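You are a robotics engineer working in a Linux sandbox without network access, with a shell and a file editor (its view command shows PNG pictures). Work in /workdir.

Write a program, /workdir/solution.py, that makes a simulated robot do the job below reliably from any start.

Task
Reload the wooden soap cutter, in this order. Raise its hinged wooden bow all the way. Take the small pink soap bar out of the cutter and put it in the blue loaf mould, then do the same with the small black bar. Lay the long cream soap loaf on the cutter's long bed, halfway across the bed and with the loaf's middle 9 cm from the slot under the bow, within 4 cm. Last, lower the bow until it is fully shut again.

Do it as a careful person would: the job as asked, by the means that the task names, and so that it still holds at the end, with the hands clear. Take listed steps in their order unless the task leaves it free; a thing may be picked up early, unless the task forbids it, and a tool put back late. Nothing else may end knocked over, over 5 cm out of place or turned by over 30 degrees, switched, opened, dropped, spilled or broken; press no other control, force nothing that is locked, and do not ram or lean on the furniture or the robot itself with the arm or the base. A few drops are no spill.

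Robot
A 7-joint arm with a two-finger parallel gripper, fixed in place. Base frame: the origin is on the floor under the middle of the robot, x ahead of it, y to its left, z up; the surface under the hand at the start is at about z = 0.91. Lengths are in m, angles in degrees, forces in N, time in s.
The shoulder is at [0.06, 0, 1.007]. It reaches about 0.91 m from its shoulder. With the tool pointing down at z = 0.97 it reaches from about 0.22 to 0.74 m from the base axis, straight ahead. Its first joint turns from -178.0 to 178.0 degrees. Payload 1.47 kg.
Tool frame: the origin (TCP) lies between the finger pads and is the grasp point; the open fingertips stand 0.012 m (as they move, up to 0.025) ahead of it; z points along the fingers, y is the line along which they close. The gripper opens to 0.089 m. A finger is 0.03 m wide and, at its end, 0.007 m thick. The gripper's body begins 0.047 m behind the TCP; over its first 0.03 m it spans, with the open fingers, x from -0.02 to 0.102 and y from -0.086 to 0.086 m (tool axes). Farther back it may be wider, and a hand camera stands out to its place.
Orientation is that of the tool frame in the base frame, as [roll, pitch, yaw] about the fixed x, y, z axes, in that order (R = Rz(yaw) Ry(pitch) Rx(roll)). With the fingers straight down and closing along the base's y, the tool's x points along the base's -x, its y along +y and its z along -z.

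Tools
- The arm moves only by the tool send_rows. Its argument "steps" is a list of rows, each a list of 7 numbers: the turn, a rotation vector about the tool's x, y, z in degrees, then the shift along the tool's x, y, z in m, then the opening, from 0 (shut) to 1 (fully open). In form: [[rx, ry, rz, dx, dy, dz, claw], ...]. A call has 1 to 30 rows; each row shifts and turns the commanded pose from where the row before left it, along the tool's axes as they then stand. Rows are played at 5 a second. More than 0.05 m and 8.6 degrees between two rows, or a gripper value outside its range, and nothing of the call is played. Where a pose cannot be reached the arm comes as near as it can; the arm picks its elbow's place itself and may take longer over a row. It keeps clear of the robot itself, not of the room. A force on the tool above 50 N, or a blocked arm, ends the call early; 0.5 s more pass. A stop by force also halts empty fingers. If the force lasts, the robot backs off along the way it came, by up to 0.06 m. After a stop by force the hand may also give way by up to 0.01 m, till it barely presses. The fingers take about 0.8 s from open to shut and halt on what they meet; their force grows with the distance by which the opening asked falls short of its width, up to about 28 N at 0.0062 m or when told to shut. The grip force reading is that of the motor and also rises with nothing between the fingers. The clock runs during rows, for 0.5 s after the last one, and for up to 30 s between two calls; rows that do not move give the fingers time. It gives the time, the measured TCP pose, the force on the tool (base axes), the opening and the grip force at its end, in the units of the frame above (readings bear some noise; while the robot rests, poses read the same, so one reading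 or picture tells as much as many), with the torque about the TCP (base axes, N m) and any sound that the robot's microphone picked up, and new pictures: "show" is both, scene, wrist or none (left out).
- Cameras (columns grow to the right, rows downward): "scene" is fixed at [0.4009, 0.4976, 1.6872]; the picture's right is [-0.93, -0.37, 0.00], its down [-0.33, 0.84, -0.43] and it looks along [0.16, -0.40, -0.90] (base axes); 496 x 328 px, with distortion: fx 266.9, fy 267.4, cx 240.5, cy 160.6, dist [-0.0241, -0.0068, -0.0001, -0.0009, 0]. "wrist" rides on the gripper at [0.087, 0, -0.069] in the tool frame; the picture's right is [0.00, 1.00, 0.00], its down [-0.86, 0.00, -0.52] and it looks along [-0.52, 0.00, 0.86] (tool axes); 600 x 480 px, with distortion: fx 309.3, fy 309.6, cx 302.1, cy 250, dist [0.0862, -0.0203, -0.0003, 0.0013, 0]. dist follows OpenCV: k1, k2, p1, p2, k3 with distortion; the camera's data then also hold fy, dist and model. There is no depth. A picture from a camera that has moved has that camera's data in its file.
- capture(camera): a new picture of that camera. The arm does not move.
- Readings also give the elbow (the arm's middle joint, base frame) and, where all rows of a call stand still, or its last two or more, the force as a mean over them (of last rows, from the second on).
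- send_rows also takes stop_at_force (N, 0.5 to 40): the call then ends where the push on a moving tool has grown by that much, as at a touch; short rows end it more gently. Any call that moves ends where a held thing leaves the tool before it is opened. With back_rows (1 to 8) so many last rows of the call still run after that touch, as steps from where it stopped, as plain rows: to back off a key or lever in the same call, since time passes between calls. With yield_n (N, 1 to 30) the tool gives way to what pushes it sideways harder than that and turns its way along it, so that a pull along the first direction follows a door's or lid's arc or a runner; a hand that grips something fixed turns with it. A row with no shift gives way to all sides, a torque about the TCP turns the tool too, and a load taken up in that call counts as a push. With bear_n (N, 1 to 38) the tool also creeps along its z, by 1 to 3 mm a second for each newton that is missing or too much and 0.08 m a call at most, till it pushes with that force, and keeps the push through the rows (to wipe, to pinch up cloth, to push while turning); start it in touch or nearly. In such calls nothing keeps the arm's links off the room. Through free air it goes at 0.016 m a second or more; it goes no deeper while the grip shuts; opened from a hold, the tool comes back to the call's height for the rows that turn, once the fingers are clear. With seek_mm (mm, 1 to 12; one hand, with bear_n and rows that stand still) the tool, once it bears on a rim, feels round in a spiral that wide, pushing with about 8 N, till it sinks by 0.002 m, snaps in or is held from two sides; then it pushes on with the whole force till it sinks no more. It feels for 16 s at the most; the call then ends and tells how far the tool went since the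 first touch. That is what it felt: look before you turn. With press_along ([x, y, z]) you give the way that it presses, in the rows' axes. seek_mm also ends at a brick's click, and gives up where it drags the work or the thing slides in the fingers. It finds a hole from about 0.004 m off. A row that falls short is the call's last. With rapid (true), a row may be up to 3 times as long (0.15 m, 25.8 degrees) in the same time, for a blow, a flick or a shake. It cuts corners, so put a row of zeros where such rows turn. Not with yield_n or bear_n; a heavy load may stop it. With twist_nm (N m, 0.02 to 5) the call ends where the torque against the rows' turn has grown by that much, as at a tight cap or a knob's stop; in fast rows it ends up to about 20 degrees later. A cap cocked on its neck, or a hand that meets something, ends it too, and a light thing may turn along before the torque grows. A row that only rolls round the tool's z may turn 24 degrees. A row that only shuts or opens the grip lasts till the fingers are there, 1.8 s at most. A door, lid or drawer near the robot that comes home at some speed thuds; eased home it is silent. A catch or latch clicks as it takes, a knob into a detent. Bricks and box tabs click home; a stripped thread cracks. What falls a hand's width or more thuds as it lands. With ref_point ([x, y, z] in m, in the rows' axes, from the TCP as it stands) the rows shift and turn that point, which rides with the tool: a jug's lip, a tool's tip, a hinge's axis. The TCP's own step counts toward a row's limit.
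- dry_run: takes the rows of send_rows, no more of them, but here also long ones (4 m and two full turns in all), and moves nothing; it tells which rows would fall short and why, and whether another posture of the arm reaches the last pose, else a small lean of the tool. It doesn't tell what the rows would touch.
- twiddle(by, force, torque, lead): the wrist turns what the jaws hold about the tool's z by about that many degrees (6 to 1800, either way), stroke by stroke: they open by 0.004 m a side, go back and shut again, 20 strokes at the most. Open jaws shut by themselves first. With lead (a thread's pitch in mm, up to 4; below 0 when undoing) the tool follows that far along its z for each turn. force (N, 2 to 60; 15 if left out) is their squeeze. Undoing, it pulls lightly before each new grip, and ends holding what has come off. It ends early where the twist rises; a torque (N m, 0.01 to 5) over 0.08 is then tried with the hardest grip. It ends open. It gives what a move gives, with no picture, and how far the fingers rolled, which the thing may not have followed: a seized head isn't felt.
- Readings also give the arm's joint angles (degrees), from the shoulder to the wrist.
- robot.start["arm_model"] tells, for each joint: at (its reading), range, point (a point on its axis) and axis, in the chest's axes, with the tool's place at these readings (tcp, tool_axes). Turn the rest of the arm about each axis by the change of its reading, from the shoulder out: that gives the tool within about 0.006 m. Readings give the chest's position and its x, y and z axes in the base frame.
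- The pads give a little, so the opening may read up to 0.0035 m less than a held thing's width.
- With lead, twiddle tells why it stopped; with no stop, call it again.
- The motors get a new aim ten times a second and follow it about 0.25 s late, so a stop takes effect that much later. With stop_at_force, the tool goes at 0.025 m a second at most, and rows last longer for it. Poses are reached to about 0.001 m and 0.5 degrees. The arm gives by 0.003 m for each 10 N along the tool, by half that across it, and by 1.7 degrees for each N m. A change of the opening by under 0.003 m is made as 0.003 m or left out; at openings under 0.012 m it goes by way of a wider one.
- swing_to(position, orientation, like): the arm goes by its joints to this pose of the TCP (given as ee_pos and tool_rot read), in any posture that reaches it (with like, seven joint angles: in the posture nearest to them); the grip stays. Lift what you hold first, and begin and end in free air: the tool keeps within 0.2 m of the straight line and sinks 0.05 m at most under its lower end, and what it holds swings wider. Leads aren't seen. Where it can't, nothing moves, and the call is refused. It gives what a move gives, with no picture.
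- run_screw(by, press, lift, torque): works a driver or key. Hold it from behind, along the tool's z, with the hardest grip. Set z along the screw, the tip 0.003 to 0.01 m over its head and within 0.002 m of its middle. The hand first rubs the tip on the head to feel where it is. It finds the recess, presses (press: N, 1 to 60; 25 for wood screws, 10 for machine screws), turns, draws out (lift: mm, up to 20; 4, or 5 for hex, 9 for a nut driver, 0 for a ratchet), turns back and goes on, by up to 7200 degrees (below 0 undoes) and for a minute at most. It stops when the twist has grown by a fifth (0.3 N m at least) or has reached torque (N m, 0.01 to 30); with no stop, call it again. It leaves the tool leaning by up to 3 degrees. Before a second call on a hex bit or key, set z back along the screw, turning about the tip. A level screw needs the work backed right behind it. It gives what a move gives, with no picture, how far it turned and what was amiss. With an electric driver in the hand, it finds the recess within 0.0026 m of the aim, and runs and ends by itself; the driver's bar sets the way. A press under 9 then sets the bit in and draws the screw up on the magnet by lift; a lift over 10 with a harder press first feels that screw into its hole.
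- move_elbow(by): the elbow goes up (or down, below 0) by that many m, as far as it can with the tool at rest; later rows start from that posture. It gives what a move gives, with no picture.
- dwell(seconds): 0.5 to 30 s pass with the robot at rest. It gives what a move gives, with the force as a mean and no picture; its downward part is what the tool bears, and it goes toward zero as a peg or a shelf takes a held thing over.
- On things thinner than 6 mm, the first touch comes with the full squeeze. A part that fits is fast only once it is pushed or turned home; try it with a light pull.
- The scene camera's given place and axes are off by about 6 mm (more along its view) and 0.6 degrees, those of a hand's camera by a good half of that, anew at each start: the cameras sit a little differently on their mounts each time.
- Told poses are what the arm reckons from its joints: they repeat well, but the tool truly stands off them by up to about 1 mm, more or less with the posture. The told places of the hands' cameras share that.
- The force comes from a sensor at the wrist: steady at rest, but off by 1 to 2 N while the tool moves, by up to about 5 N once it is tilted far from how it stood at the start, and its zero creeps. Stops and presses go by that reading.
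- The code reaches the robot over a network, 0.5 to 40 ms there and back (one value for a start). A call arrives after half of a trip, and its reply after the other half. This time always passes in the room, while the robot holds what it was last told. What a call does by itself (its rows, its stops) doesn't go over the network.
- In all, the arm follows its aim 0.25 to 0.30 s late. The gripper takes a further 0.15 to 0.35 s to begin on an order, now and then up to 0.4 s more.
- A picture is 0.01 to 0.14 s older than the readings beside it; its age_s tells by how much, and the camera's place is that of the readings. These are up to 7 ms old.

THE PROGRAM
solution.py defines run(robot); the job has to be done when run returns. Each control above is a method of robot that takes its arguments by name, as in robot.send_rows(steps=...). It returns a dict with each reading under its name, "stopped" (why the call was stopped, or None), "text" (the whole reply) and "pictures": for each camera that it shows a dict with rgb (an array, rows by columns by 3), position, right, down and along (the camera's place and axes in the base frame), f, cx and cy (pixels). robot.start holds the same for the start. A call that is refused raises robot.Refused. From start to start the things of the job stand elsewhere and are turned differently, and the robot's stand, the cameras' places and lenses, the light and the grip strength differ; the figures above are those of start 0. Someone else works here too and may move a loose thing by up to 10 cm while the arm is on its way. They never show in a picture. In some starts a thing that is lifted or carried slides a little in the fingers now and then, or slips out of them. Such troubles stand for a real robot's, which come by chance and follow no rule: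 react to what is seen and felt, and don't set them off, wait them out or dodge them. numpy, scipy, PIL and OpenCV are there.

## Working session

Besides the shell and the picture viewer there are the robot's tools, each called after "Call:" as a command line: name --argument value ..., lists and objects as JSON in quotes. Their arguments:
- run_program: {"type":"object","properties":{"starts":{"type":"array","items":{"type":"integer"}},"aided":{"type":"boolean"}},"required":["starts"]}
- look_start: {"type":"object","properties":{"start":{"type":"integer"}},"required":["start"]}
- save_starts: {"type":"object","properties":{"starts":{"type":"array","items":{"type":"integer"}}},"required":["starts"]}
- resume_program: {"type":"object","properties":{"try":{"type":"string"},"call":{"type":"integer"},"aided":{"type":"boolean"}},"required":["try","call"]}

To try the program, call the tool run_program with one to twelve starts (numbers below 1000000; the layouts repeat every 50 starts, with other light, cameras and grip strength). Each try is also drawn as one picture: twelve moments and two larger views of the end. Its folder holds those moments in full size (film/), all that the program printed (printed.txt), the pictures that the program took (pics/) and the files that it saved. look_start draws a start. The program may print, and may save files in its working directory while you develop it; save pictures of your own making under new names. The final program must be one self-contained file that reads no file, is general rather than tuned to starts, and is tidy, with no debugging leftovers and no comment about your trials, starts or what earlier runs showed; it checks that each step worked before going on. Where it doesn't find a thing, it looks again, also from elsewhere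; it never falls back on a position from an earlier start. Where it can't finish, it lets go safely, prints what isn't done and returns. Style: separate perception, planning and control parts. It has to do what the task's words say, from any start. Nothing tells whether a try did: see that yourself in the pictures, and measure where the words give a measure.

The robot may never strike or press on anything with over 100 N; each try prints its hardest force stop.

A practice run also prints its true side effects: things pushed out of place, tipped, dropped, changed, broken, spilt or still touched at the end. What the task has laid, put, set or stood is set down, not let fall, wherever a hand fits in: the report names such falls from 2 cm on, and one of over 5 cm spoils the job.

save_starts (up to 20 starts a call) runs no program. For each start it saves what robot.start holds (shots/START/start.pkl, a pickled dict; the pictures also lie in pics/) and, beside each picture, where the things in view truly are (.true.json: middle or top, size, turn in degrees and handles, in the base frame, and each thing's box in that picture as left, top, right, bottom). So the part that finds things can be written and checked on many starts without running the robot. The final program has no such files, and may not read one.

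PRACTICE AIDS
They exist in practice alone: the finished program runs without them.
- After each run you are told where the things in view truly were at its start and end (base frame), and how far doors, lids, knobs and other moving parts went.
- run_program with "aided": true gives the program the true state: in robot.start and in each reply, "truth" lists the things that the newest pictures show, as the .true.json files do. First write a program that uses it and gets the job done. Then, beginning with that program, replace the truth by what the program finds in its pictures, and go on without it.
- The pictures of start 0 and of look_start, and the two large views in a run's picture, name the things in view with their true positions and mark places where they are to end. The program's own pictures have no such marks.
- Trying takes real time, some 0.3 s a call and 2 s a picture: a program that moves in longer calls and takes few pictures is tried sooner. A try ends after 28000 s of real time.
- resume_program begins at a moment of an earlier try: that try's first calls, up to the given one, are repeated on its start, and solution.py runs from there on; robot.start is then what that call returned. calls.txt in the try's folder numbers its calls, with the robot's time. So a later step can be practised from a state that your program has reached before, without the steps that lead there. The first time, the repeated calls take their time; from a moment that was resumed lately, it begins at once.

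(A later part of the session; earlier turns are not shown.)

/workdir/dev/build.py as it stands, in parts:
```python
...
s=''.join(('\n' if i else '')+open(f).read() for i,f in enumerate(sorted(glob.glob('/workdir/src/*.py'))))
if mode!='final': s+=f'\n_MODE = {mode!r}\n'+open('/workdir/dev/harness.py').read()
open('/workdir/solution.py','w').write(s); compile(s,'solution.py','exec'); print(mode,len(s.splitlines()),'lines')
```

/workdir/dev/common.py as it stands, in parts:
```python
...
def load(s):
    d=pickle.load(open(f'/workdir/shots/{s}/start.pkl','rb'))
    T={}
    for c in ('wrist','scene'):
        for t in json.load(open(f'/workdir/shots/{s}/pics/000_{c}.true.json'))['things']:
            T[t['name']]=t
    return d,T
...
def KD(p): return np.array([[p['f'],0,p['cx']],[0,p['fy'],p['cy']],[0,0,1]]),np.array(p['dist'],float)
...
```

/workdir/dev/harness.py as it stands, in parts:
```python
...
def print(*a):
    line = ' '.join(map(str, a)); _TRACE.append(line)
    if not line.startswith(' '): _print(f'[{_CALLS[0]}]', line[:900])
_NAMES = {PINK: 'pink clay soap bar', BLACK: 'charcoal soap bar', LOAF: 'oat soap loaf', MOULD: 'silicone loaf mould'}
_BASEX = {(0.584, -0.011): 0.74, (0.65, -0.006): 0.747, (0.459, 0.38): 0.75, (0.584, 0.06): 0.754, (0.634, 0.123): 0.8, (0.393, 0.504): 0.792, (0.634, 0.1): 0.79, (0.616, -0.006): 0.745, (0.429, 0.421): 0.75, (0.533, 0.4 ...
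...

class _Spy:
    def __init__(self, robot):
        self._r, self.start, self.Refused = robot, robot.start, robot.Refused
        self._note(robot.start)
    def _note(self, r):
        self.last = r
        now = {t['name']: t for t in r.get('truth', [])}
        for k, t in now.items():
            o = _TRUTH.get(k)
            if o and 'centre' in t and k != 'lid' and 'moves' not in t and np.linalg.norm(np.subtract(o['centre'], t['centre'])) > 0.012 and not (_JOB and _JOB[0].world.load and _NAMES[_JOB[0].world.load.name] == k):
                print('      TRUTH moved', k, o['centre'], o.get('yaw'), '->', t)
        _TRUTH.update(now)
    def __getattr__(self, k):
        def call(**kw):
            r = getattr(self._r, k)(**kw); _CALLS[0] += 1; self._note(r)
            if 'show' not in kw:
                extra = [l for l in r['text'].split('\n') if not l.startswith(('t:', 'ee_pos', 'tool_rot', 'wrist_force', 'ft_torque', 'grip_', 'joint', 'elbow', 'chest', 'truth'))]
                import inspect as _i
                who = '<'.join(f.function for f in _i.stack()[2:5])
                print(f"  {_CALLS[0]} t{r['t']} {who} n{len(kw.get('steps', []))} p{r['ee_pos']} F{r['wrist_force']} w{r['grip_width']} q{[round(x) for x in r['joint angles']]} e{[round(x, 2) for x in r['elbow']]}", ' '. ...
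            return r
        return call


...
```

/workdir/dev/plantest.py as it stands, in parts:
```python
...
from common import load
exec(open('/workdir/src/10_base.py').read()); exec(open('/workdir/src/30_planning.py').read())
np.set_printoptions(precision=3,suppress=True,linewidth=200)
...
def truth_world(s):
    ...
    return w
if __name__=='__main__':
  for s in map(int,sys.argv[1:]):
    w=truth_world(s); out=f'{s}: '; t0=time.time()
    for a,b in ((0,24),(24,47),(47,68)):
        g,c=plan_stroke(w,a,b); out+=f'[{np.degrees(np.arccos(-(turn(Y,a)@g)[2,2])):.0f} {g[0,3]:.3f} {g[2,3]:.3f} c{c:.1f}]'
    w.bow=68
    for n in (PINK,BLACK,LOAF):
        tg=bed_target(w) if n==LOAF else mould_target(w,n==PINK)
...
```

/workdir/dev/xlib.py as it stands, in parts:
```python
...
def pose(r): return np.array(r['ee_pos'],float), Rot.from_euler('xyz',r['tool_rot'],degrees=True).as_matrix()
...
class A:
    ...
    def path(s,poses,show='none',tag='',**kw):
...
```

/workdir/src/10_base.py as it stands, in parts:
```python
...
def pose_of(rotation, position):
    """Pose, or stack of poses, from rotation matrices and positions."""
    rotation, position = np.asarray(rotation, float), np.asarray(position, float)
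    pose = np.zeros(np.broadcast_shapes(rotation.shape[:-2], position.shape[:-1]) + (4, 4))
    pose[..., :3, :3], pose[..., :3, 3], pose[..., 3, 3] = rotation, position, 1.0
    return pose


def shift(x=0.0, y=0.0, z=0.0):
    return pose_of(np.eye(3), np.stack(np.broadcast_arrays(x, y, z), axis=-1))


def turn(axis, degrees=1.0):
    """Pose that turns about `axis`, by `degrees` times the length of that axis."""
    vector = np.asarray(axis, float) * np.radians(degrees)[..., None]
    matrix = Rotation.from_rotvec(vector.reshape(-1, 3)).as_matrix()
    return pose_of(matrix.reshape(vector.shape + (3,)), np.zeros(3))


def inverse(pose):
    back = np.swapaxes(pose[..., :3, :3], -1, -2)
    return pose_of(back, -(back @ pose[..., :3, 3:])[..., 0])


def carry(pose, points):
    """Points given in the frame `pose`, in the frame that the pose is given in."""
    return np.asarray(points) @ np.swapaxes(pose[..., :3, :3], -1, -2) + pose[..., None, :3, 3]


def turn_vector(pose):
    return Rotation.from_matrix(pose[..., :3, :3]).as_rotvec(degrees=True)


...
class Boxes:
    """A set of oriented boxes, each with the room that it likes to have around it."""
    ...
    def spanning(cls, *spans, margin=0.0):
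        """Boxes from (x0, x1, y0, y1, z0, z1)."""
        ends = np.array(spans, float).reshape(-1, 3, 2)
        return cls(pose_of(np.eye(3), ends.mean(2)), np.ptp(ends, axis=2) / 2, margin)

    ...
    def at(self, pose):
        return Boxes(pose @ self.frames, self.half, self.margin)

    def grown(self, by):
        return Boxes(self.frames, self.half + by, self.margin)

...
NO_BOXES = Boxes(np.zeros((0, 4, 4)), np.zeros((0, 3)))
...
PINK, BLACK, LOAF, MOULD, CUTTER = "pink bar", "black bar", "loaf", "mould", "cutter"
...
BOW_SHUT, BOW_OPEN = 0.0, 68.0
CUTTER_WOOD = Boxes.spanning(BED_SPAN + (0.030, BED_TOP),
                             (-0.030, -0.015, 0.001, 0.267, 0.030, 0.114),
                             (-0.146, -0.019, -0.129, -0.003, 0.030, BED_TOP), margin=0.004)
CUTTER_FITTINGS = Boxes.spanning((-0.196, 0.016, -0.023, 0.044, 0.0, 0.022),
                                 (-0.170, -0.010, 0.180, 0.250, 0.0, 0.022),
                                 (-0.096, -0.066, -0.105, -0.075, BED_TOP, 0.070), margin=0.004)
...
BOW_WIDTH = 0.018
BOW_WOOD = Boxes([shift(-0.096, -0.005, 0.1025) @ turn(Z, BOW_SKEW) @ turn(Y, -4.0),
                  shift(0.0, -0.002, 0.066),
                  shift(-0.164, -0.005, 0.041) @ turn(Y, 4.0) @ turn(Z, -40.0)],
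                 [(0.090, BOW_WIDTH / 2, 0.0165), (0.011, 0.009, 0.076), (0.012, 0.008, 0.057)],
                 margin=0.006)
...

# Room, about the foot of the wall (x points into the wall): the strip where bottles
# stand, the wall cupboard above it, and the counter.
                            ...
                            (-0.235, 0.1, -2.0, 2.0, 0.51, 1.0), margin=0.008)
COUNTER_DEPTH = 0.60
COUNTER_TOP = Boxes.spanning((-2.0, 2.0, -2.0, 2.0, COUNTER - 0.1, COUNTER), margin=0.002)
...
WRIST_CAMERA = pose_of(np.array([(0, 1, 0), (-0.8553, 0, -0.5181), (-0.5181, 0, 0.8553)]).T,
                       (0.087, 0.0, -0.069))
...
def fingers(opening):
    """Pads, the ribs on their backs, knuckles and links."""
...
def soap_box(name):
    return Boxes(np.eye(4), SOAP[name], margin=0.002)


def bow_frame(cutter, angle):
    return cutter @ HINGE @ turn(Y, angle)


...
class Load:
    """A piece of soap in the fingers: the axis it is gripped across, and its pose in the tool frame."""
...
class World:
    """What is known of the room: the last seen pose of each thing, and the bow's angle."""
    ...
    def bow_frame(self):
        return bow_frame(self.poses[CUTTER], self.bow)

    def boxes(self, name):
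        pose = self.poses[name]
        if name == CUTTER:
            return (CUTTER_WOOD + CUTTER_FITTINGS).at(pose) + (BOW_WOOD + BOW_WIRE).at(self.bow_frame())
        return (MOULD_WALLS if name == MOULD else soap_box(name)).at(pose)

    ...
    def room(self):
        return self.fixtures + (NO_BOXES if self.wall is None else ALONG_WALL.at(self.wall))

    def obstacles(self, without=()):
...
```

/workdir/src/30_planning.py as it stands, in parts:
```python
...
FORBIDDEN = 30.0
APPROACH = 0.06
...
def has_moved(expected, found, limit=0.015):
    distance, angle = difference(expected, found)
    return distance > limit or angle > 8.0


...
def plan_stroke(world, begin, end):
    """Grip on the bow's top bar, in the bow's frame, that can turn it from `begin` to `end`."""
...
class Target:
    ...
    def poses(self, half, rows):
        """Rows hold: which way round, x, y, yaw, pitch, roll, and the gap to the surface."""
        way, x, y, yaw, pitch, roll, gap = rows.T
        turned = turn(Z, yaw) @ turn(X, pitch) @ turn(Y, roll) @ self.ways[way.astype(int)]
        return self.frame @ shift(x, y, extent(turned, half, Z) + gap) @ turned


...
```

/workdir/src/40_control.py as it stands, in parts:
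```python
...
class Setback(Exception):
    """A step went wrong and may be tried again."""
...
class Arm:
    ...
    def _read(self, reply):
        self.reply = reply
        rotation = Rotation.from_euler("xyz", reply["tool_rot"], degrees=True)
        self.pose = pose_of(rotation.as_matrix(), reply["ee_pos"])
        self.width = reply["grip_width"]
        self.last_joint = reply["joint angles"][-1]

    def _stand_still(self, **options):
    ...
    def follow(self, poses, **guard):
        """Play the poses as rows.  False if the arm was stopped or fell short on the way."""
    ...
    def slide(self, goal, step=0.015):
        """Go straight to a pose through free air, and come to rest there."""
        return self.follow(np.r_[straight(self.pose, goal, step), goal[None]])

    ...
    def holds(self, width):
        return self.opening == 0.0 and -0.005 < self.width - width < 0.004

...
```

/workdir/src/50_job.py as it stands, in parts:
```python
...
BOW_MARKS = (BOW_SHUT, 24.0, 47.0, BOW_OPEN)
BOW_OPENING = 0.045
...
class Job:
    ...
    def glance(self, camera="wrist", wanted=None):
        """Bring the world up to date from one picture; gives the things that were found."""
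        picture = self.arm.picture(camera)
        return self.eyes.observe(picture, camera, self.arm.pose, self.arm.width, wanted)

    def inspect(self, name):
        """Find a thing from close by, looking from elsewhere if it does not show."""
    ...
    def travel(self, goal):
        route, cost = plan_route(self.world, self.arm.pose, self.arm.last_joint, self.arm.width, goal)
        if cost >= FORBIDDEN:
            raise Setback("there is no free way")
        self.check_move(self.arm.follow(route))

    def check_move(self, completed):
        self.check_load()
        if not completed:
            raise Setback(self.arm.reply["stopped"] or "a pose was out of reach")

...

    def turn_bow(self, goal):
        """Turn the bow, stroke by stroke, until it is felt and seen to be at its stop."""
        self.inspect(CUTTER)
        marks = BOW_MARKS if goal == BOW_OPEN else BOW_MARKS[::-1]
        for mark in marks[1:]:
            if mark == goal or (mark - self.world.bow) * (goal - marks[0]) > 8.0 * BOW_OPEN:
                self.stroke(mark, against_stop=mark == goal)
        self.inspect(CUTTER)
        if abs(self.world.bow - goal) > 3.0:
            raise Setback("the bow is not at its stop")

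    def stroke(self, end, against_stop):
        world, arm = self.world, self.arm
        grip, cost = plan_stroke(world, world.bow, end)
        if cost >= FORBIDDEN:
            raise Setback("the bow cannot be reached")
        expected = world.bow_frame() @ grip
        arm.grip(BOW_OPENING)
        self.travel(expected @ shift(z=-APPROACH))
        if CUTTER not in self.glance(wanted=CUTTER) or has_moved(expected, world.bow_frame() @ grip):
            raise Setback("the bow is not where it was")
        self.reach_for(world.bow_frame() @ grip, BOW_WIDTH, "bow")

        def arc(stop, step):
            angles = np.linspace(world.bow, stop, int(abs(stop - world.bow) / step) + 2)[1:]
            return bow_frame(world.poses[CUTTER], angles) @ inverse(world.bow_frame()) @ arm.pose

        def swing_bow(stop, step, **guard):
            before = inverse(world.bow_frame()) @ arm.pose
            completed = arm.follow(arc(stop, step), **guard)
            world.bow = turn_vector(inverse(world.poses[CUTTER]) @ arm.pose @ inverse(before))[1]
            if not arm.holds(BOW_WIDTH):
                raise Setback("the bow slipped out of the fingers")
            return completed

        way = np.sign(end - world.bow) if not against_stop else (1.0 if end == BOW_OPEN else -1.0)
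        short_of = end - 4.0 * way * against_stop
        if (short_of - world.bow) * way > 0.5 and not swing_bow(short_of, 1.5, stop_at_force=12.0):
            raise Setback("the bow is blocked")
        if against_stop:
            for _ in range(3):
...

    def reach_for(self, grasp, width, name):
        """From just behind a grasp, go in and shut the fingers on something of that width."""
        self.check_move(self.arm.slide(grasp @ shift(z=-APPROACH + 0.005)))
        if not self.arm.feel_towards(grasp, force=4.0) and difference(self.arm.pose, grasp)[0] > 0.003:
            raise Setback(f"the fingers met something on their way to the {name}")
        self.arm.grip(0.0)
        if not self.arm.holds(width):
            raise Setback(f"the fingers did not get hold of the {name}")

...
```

```bash
cd /workdir; grep -h -B2 " n0 " runs/011_start{5,7,16}/trace.txt | grep -v "plan_\|^--" | cut -c1-250 | head -14; python3 - <<'EOF'
p='src/50_job.py'; s=open(p).read()
a=s.index("    def turn_bow(self, goal):"); b=s.index("    def reach_for(")
s=s[:a]+'''    def turn_bow(self, goal):
        """Turn the bow, stroke by stroke, until it is felt and seen to be at its stop."""
        way = 1 if goal == BOW_OPEN else -1
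        self.inspect(CUTTER)
        for mark in BOW_MARKS[::way]:
            if mark == goal or (mark - self.world.bow) * way > 8.0:
                self.grip_bow(mark)
                if mark == goal:
                    self.bow_to_stop(goal, way)
                else:
                    self.swing_bow(mark)
                self.arm.grip(BOW_OPENING)
                self.check_move(self.arm.slide(self.arm.pose @ shift(z=-APPROACH)))
        self.inspect(CUTTER)
        if abs(self.world.bow - goal) > 3.0:
            raise Setback("the bow is not at its stop")

    def grip_bow(self, end):
        world = self.world
        grip, cost = plan_stroke(world, world.bow, end)
        if cost >= FORBIDDEN:
            raise Setback("the bow cannot be reached")
        expected = world.bow_frame() @ grip
        self.arm.grip(BOW_OPENING)
        self.travel(expected @ shift(z=-APPROACH))
        if CUTTER not in self.glance(wanted=CUTTER) or has_moved(expected, world.bow_frame() @ grip):
            raise Setback("the bow is not where it was")
        self.reach_for(world.bow_frame() @ grip, BOW_WIDTH, "bow")

    def swing_bow(self, end):
        """Turn the gripped bow about its hinge; gives the force that it pushes back with."""
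        world, arm = self.world, self.arm
        angles = np.r_[np.linspace(world.bow, end, int(abs(end - world.bow) / 1.5) + 2)[1:], end, end]
        arc = bow_frame(world.poses[CUTTER], angles) @ inverse(world.bow_frame()) @ arm.pose
        if not arm.follow(arc, stop_at_force=14.0):
            raise Setback("the bow is blocked")
        if not arm.holds(BOW_WIDTH):
            raise Setback("the bow slipped out of the fingers")
        world.bow = end
        hinge = world.bow_frame()
        shutting = np.cross(arm.pose[:3, 3] - hinge[:3, 3], hinge[:3, 1])
        return arm.force @ shutting / np.linalg.norm(shutting)

    def bow_to_stop(self, stop, way):
        """Turn the gripped bow on in small steps until its stop is felt, then ease off."""
        friction = self.swing_bow(stop - way * np.clip((stop - self.world.bow) * way - 2.0, 0.0, 3.0))
        for beyond in np.arange(0.0, 5.0, 0.8):
            if (self.swing_bow(stop + way * beyond) - friction) * way > 3.0:
                break
        self.swing_bow(self.world.bow - way * 1.2)
        self.world.bow = stop

'''+s[b:]
open(p,'w').write(s)
p='src/40_control.py'; s=open(p).read()
s=s.replace('''        self.width = reply["grip_width"]
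''','''        self.width = reply["grip_width"]
        self.force = np.array(reply.get("mean force", reply["wrist_force"]), float)
''')
open(p,'w').write(s)
p='src/10_base.py'; s=open(p).read()
a=s.index("# Room, about"); b=s.index("COUNTER_DEPTH =")
s=s[:a]+'''# Room, about the foot of the wall behind the hinge (x points into the wall): the wall,
# its cupboard, and the strip where bottles stand, which is low where the bow swings.
ALONG_WALL = Boxes.spanning((0.0, 0.1, -2.0, 2.0, 0.0, 1.0),
                            (-0.235, 0.1, -2.0, 2.0, 0.51, 1.0),
                            (-0.132, 0.1, -2.0, -0.11, 0.0, 0.30),
                            (-0.132, 0.1, -0.11, 0.11, 0.0, 0.175),
                            (-0.132, 0.1, 0.11, 2.0, 0.0, 0.30), margin=0.008)
'''+s[b:]
s=s.replace('''        return self.fixtures + (NO_BOXES if self.wall is None else ALONG_WALL.at(self.wall))
''','''        if self.wall is None:
            return self.fixtures
        hinge = (inverse(self.wall) @ self.poses.get(CUTTER, self.wall))[1, 3]
        return self.fixtures + ALONG_WALL.at(self.wall @ shift(y=hinge))
''')
open(p,'w').write(s)
EOF
cat > dev/plantest.py.new <<'EOF'
EOF
rm dev/plantest.py.new; cd dev; python3 - <<'EOF'
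s=open('plantest.py').read()
s=s[:s.index("if __name__")]+'''if __name__=='__main__':
  for s in range(40):
    w=truth_world(s); w.wall=w.wall@shift(-0.01); out=f'{s}: '
    for a,b in ((0,24),(24,47),(47,68)):
        g,c=plan_stroke(w,a,b); out+=f'[{np.degrees(np.arccos(-(turn(Y,a)@g)[2,2])):.0f} {g[0,3]:.3f} {g[2,3]:.3f} c{c:.1f}]'
    if c>1: print(out,(inverse(w.wall)@w.poses[CUTTER])[0,3].round(3),flush=True)
'''
open('plantest.py','w').write(s)
EOF
OMP_NUM_THREADS=1 python3 plantest.py
```

```text
  5 t11.2 travel<inspect<persist n14 p[0.0983, 0.724, 1.092] F[0.2, -0.2, 0.0] w0.0889 q[68, 35, 33, 62, -28, 62, 26] e[0.11, 0.2, 1.22] 
  6 t12.3 inspect<persist<survey n0 p[0.0984, 0.7241, 1.0921] F[0.2, 0.0, 0.1] w0.0889 q[76, 33, 20, 63, -19, 60, 22] e[0.09, 0.2, 1.23] out of reach, approached as far as the arm can: row 1
  60 t122.3 travel<inspect<move_soap n10 p[0.0879, 0.7387, 1.089] F[0.5, 0.0, 0.2] w0.056 q[69, 38, 40, 62, -47, 63, 52] e[0.11, 0.21, 1.21] 
  61 t123.3 inspect<move_soap<persist n0 p[0.0879, 0.7386, 1.089] F[0.2, -0.1, 0.0] w0.056 q[72, 37, 33, 62, -43, 61, 50] e[0.1, 0.21, 1.22] out of reach, approached as far as the arm can: row 1
  63 t125.3 travel<inspect<move_soap n3 p[0.0914, 0.7372, 1.0894] F[0.1, 0.1, 0.2] w0.056 q[70, 37, 35, 62, -40, 61, 46] e[0.1, 0.21, 1.22] 
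  64 t126.3 inspect<move_soap<persist n0 p[0.0915, 0.7373, 1.0894] F[0.1, 0.0, 0.1] w0.056 q[80, 34, 19, 63, -29, 58, 41] e[0.08, 0.2, 1.22] out of reach, approached as far as the arm can: row 1
  82 t164.9 travel<inspect<move_soap n8 p[0.0877, 0.7438, 1.0865] F[0.2, 0.1, -0.2] w0.056 q[72, 39, 37, 61, -49, 63, 56] e[0.1, 0.22, 1.21] 
  83 t165.9 inspect<move_soap<persist n0 p[0.0879, 0.7435, 1.0869] F[0.2, -0.1, 0.0] w0.056 q[76, 37, 28, 62, -43, 60, 54] e[0.09, 0.21, 1.21] out of reach, approached as far as the arm can: row 1
  87 t174.5 travel<inspect<move_soap n14 p[-0.0046, 0.6383, 1.0866] F[0.3, 0.0, 0.0] w0.056 q[69, 21, 42, 82, -38, 67, 61] e[0.08, 0.15, 1.27] 
  88 t175.7 inspect<move_soap<persist n0 p[-0.0046, 0.6379, 1.0871] F[0.3, 0.0, 0.1] w0.056 q[89, 17, 16, 84, -27, 63, 55] e[0.05, 0.14, 1.27] out of reach, approached as far as the arm can: row 1
  8 t19.0 travel<inspect<persist n14 p[0.23, 0.1469, 1.0943] F[0.0, -0.1, 0.0] w0.0888 q[34, -71, 7, 150, 2, 79, 14] e[-0.16, -0.14, 1.15] 
  9 t20.0 inspect<persist<survey n0 p[0.2304, 0.1467, 1.0939] F[-0.1, -0.3, 0.0] w0.0888 q[48, -70, 2, 149, -8, 80, 25] e[-0.11, -0.19, 1.16] out of reach, approached as far as the arm can: row 1
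  11 t23.8 travel<inspect<turn_bow n12 p[0.4711, 0.0406, 1.2263] F[-0.1, -0.1, -0.1] w0.0888 q[48, -30, -30, 105, -13, 79, -4] e[0.01, -0.1, 1.28] 
  12 t24.8 inspect<turn_bow<persist n0 p[0.4707, 0.0409, 1.226] F[-0.1, -0.3, -0.1] w0.0888 q[38, -28, -24, 105, -8, 78, -8] e[-0.0, -0.07, 1.29] out of reach, approached as far as the arm can: row 1
1: [38 -0.144 0.117 c0.0][42 -0.148 0.116 c0.1][52 -0.167 0.118 c1.8] -0.182
9: [38 -0.144 0.117 c0.0][43 -0.148 0.116 c0.1][51 -0.163 0.118 c1.6] -0.187
11: [38 -0.144 0.117 c0.0][39 -0.147 0.116 c0.0][49 -0.160 0.118 c1.3] -0.198
21: [38 -0.144 0.117 c0.0][47 -0.149 0.116 c0.4][55 -0.173 0.116 c2.9] -0.157
24: [38 -0.144 0.117 c0.0][46 -0.149 0.116 c0.4][54 -0.170 0.117 c2.1] -0.186
27: [38 -0.144 0.117 c0.0][41 -0.148 0.116 c0.0][47 -0.159 0.118 c1.1] -0.241
28: [38 -0.144 0.117 c0.0][42 -0.148 0.116 c0.1][52 -0.167 0.118 c1.8] -0.181
29: [38 -0.144 0.117 c0.0][41 -0.148 0.116 c0.1][48 -0.159 0.118 c1.1] -0.251
33: [38 -0.144 0.117 c0.0][43 -0.148 0.116 c0.1][49 -0.160 0.118 c1.4] -0.251
35: [38 -0.144 0.117 c0.0][41 -0.148 0.116 c0.0][47 -0.159 0.118 c1.1] -0.251
39: [38 -0.144 0.117 c0.0][42 -0.148 0.116 c0.1][50 -0.160 0.118 c1.3] -0.197
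```

```bash
cd /workdir/dev; cat > fing.py <<'EOF'
from common import *
exec(open('/workdir/src/10_base.py').read())
np.set_printoptions(precision=4,suppress=True,linewidth=200)
ims=[]
for s in range(40):
    d,T=load(s); p=d['pictures']['wrist']
    tool=pose_of(Rotation.from_euler('xyz',d['tool_rot'],degrees=True).as_matrix(),d['ee_pos'])
    cam=pose_of(np.array([p['right'],p['down'],p['along']]).T,p['position'])
    m=inverse(tool)@cam
    if s<12: print(s,p['rgb'].shape,p['f'],p['fy'],p['cx'],p['cy'],np.round(p['dist'],3),m[:3,3],turn_vector(inverse(WRIST_CAMERA)@m).round(2),d['pictures']['scene']['rgb'].shape,d['pictures']['scene']['f'],p.get('model'))
    K,D=KD(p); K2=np.array([[310,0,300],[0,310,240],[0,0,1.]])
    ims.append(cv2.undistort(p['rgb'],K,D,None,K2)[:,:,::-1])
def big(im): return cv2.resize((255*(im[270:400,110:230]/255.)**0.55).astype(np.uint8),None,fx=3,fy=3,interpolation=cv2.INTER_CUBIC)
cv2.imwrite('/workdir/view/a.png',np.vstack([np.hstack([big(ims[i]) for i in r]) for r in ((0,1,2,3),(8,9,10,11))]))
EOF
python3 fing.py
```

```text
0 (480, 600, 3) 309.3 309.6 302.1 250.0 [ 0.086 -0.02  -0.     0.001  0.   ] [ 0.0862  0.0001 -0.0695] [ 0.   -0.06 -0.07] (328, 496, 3) 266.9 radial
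1 (480, 600, 3) 309.3 309.6 302.1 250.0 [ 0.086 -0.02  -0.     0.001  0.   ] [ 0.0869  0.0006 -0.0696] [ 0.05  0.02 -0.03] (328, 496, 3) 247.1 radial
2 (480, 600, 3) 309.3 309.6 302.1 250.0 [ 0.086 -0.02  -0.     0.001  0.   ] [ 0.0875 -0.0005 -0.0699] [ 0.04 -0.03  0.06] (328, 496, 3) 203.1 radial
3 (480, 600, 3) 309.3 309.6 302.1 250.0 [ 0.086 -0.02  -0.     0.001  0.   ] [ 0.086   0.0005 -0.0698] [ 0.14 -0.07  0.05] (328, 496, 3) 229.6 radial
4 (480, 600, 3) 309.3 309.6 302.1 250.0 [ 0.086 -0.02  -0.     0.001  0.   ] [ 0.0858  0.0004 -0.0698] [ 0.06  0.04 -0.06] (328, 496, 3) 237.7 radial
5 (480, 600, 3) 309.3 309.6 302.1 250.0 [ 0.086 -0.02  -0.     0.001  0.   ] [ 0.0871  0.0005 -0.0694] [-0.1   0.08  0.02] (328, 496, 3) 230.0 radial
6 (480, 600, 3) 309.3 309.6 302.1 250.0 [ 0.086 -0.02  -0.     0.001  0.   ] [ 0.087   0.     -0.0698] [ 0.17  0.08 -0.14] (328, 496, 3) 211.1 radial
7 (480, 600, 3) 309.3 309.6 302.1 250.0 [ 0.086 -0.02  -0.     0.001  0.   ] [ 0.0874  0.     -0.0698] [0.01 0.05 0.13] (328, 496, 3) 246.2 radial
8 (480, 600, 3) 309.3 309.6 302.1 250.0 [ 0.086 -0.02  -0.     0.001  0.   ] [ 0.0872  0.0004 -0.0696] [ 0.13  0.05 -0.1 ] (328, 496, 3) 203.5 radial
9 (480, 600, 3) 309.3 309.6 302.1 250.0 [ 0.086 -0.02  -0.     0.001  0.   ] [ 0.0865  0.0005 -0.0696] [ 0.03 -0.04  0.  ] (328, 496, 3) 233.7 radial
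10 (480, 600, 3) 309.3 309.6 302.1 250.0 [ 0.086 -0.02  -0.     0.001  0.   ] [ 0.087   0.0007 -0.0695] [ 0.03 -0.02 -0.01] (328, 496, 3) 218.4 radial
11 (480, 600, 3) 309.3 309.6 302.1 250.0 [ 0.086 -0.02  -0.     0.001  0.   ] [ 0.0859 -0.0005 -0.0697] [-0.06 -0.02 -0.07] (328, 496, 3) 245.7 radial
```

View /workdir/view/a.png

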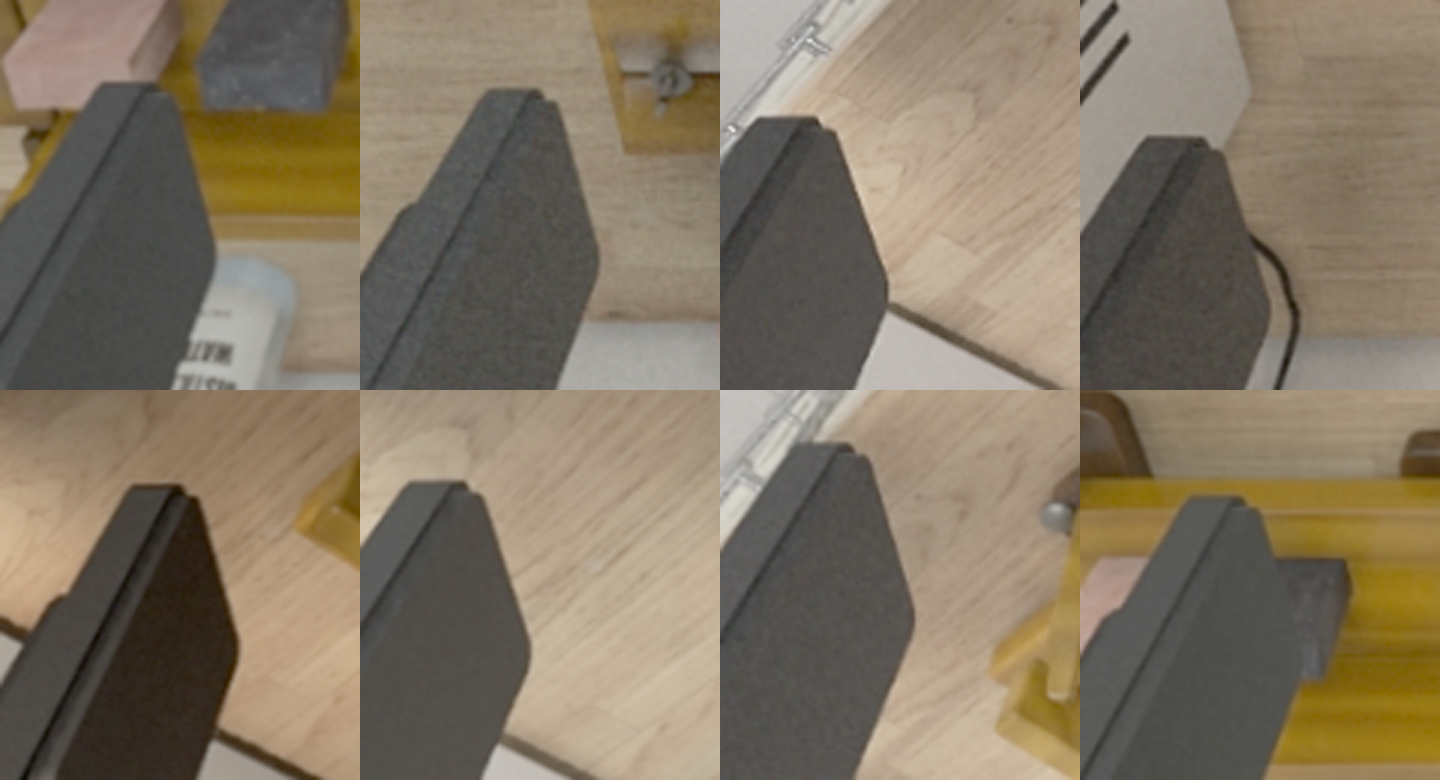

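```bash
cd /workdir/dev; cat > data.py <<'EOF'
import pickle,glob,re,os,sys
import numpy as np, cv2
SRC=''.join(open(f).read() for f in sorted(glob.glob('/workdir/src/[123]*.py')))
exec(compile(SRC,'SRC','exec'))
np.set_printoptions(precision=3,suppress=True,linewidth=220)
_h=open('/workdir/dev/harness.py').read()
exec(_h[_h.index('_NAMES ='):_h.index('class _Spy')])
def runs(pat='*'):
    return [d for d in sorted(glob.glob(f'/workdir/runs/{pat}')) if os.path.exists(d+'/log.pkl') and int(os.path.basename(d)[:3])>=9]
def log(d):
    L=pickle.load(open(d+'/log.pkl','rb'))
    for e in L:
        p=e['picture']; p['rgb']=cv2.imdecode(p.pop('png'),1)[:,:,::-1].copy()
    return L
def cam_of(p): return pose_of(np.array([p['right'],p['down'],p['along']],float).T,p['position'])
def world_of(snap):
    w=World(shift(5,5,5)); w.poses={k:v.copy() for k,v in snap['poses'].items()}; w.bow=snap['bow']; w.wall=snap['wall']
    if snap['load']: w.load=Load(*snap['load'])
    return w
EOF
cat > stats.py <<'EOF'
from data import *
def cast(eye,rays,boxes):
    o=carry(inverse(boxes.frames),[eye]); d=rays@boxes.frames[:,:3,:3]; d=np.where(np.abs(d)<1e-9,1e-9,d)
    t0=(-np.sign(d)*boxes.half[:,None]-o)/d; t1=(np.sign(d)*boxes.half[:,None]-o)/d
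    n,f=t0.max(-1),t1.min(-1); return np.where((n<f)&(n>0),n,np.inf).min(0)
out=[]
for d in runs():
    L=log(d); ms=[]
    for k,e in enumerate(L):
        if e['camera']!='wrist': continue
        p=e['picture']; cam=cam_of(p); ms.append((inverse(e['tool'])@cam)[:3,3]); w=world_of(e['after'])
        K=np.array([[p['f'],0,p['cx']],[0,p['fy'],p['cy']],[0,0,1]]); im=cv2.undistort(p['rgb'],K,np.array(p['dist'],float))
        im=cv2.GaussianBlur(im.astype(np.float32),(0,0),1.0)[2::4,2::4]
        v,u=np.mgrid[2:480:4,2:600:4]; rays=np.c_[(u.ravel()-p['cx'])/p['f'],(v.ravel()-p['cy'])/p['fy'],np.ones(u.size)]@cam[:3,:3].T; eye=cam[:3,3]
        B={n:w.boxes(n) for n in w.poses}
        if w.load: B[w.load.name]=soap_box(w.load.name).at(e['tool']@w.load.held)
        B[CUTTER]=CUTTER_WOOD.at(w.poses[CUTTER])+BOW_WOOD.at(w.bow_frame()); B['fit']=CUTTER_FITTINGS.at(w.poses[CUTTER]).grown(0.003)
        B['hand']=fingers(e['width']).at(e['tool']).grown(0.003)
        B[MOULD]=B[MOULD]+Boxes.spanning((-.03,.03,-.08,.08,0,0.005)).at(w.poses[MOULD])
        hy=(inverse(w.wall)@w.poses[CUTTER])[1,3]
        B['counter']=Boxes.spanning((-0.58,-0.17,hy-0.25,hy+0.36,-0.01,0)).at(w.wall)
        B['other']=Boxes.spanning((-0.14,0,-2,2,0,0.3)).at(w.wall)
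        names=list(B); D=np.array([cast(eye,rays,B[n]) for n in names]); lab=np.where(np.isfinite(D.min(0)),D.argmin(0),-1).reshape(u.shape)
        ok=im.sum(2)>0; ok[:3]=ok[-3:]=False; ok[:,:4]=ok[:,-4:]=False
        for i,n in enumerate(names):
            m=cv2.erode((lab==i).astype(np.uint8),np.ones((5,5)))>0
            m&=ok
            if m.sum()>8: px=im[m]; out.append((os.path.basename(d),k,n,px[np.random.permutation(len(px))[:400]]))
    print(os.path.basename(d),np.ptp(ms,axis=0)*1000,flush=True)
pickle.dump(out,open('/tmp/px.pkl','wb'))
EOF
time python3 stats.py
```

```text
009_start0 [1.692 1.411 1.158]
010_start13 [0.871 1.802 0.661]
010_start2 [1.786 0.855 0.764]
010_start25 [1.554 0.86  0.56 ]
010_start3 [2.054 1.252 1.243]
010_start33 [1.416 1.235 1.15 ]
010_start38 [1.378 2.235 1.163]
010_start5 [1.19  1.455 0.797]
010_start8 [1.384 1.707 0.74 ]
011_start1 [0.894 1.604 0.516]
011_start10 [0.849 1.258 0.709]
011_start16 [1.215 1.232 0.717]
011_start24 [1.381 0.828 0.391]
011_start29 [1.098 0.715 0.67 ]
011_start5 [1.149 1.418 0.998]
011_start7 [1.588 1.299 0.885]
011_start9 [1.326 1.147 1.013]
real	0m48.986s
user	0m45.479s
sys	0m1.422s
```

```bash
cd /workdir/dev; cat > stats2.py <<'EOF'
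import pickle,numpy as np,cv2,collections
O=pickle.load(open('/tmp/px.pkl','rb'))
def feat(px):
    l=np.log(px+6); return np.c_[l[:,0]-l[:,1],l[:,1]-l[:,2],l.mean(1)]
R=collections.defaultdict(list)
for r,k,n,px in O:
    if n=='counter' and len(px)>=300: R[r].append(np.median(feat(px),0))
ref={r:np.median(v,0) for r,v in R.items()}
for r,v in R.items(): print(r,ref[r].round(2),np.percentile(np.array(v)-ref[r],[0,100],axis=0).T.round(2).tolist())
C=collections.defaultdict(list)
for r,k,n,px in O: C[n].append(feat(px)-ref[r])
col={'cutter':(0,140,255),'mould':(255,160,0),'pink bar':(200,120,255),'black bar':(255,255,255),'loaf':(0,255,255),'counter':(0,200,0),'hand':(0,0,255)}
pan=[]
for (i,j,lo,hi) in ((0,1,(-0.9,-0.8),(0.5,1.4)),(0,1,(-0.4,-0.5),(0.3,0.4)),(2,1,(-2.5,-0.8),(1.5,1.4))):
    im=np.zeros((640,520,3),np.float32)
    for n,c in col.items():
        F=np.vstack(C[n]); H,_,_=np.histogram2d(F[:,j],F[:,i],(320,260),((lo[1],hi[1]),(lo[0],hi[0]))); H=cv2.GaussianBlur(H,(0,0),0.8); H=np.clip(H/np.percentile(H[H>0.2],93),0,1)**0.6
        if n=='hand' and i==0: continue
        im+=cv2.resize(H[::-1],(520,640))[...,None]*np.array(c)*0.8
    im=np.clip(im,0,255).astype(np.uint8)
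    for t in np.arange(-3,2,0.2 if i==0 else 0.5):
        x=int((t-lo[0])/(hi[0]-lo[0])*520); cv2.line(im,(x,0),(x,640),(60,60,60),1); cv2.putText(im,f'{t:.1f}',(x,630),0,0.35,(255,255,255))
    for t in np.arange(-1,2,0.2):
        y=int(640-(t-lo[1])/(hi[1]-lo[1])*640); cv2.line(im,(0,y),(520,y),(60,60,60),1); cv2.putText(im,f'{t:.1f}',(2,y),0,0.35,(255,255,255))
    pan.append(im)
cv2.imwrite('/workdir/view/a.png',np.hstack(pan))
for n in col:
    F=np.vstack(C[n]); print(n,np.percentile(F,[1,5,50,95,99],axis=0).T.round(2).tolist())
EOF
python3 stats2.py
```

```text
009_start0 [0.16 0.26 4.61] [[-0.01, 0.02], [-0.04, 0.02], [-0.32, 0.23]]
010_start13 [0.2  0.31 4.65] [[-0.04, 0.03], [-0.08, 0.05], [-0.68, 0.25]]
010_start2 [0.19 0.25 4.66] [[-0.03, 0.01], [-0.04, 0.02], [-0.31, 0.31]]
010_start25 [0.21 0.29 4.55] [[-0.02, 0.01], [-0.03, 0.03], [-0.3, 0.2]]
010_start3 [0.22 0.3  4.65] [[-0.07, 0.01], [-0.09, 0.03], [-0.4, 0.22]]
010_start33 [0.25 0.35 4.77] [[-0.05, 0.04], [-0.07, 0.09], [-0.67, 0.17]]
010_start38 [0.22 0.29 4.47] [[-0.01, 0.02], [-0.03, 0.02], [-0.27, 0.12]]
010_start5 [0.22 0.32 4.65] [[-0.02, 0.02], [-0.03, 0.04], [-0.57, 0.16]]
010_start8 [0.27 0.37 4.58] [[-0.02, 0.02], [-0.04, 0.02], [-1.26, 0.17]]
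011_start1 [0.15 0.26 4.81] [[-0.02, 0.03], [-0.06, 0.03], [-0.11, 0.11]]
011_start10 [0.19 0.26 4.63] [[-0.02, 0.02], [-0.02, 0.02], [-0.31, 0.23]]
011_start16 [0.2  0.3  4.67] [[-0.03, 0.02], [-0.04, 0.02], [-0.44, 0.27]]
011_start24 [0.14 0.18 4.79] [[-0.02, 0.04], [-0.03, 0.07], [-0.47, 0.11]]
011_start29 [0.22 0.28 4.59] [[-0.02, 0.01], [-0.05, 0.03], [-0.29, 0.26]]
011_start5 [0.22 0.32 4.6 ] [[-0.03, 0.02], [-0.04, 0.04], [-0.52, 0.24]]
011_start7 [0.2  0.27 4.53] [[-0.03, 0.02], [-0.03, 0.03], [-0.43, 0.38]]
011_start9 [0.17 0.26 4.75] [[-0.02, 0.02], [-0.06, 0.02], [-0.31, 0.14]]
cutter [[-0.03, 0.06, 0.16, 0.23, 0.28], [-0.12, 0.13, 0.53, 1.56, 1.87], [-2.41, -1.23, -0.49, -0.07, 0.1]]
mould [[-0.98, -0.87, -0.65, -0.21, -0.01], [-0.5, -0.47, -0.4, -0.18, -0.01], [-2.61, -1.48, -0.49, 0.23, 0.37]]
pink bar [[-0.21, 0.01, 0.07, 0.13, 0.17], [-0.31, -0.2, -0.16, -0.09, -0.04], [-1.41, -0.71, -0.1, 0.44, 0.56]]
black bar [[-0.34, -0.22, -0.18, 0.1, 0.19], [-0.36, -0.32, -0.29, 0.1, 0.31], [-2.42, -1.79, -0.86, -0.29, -0.17]]
loaf [[-0.16, -0.15, -0.14, -0.03, 0.13], [-0.14, -0.13, -0.1, 0.04, 0.26], [-1.78, -0.36, 0.49, 0.7, 0.77]]
counter [[-0.15, -0.1, 0.0, 0.04, 0.07], [-0.24, -0.17, 0.0, 0.06, 0.12], [-2.19, -0.67, -0.02, 0.43, 0.69]]
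hand [[-0.26, -0.2, -0.13, 0.03, 0.16], [-0.36, -0.26, -0.17, 0.02, 0.53], [-2.74, -2.21, -1.14, 0.41, 0.65]]
```

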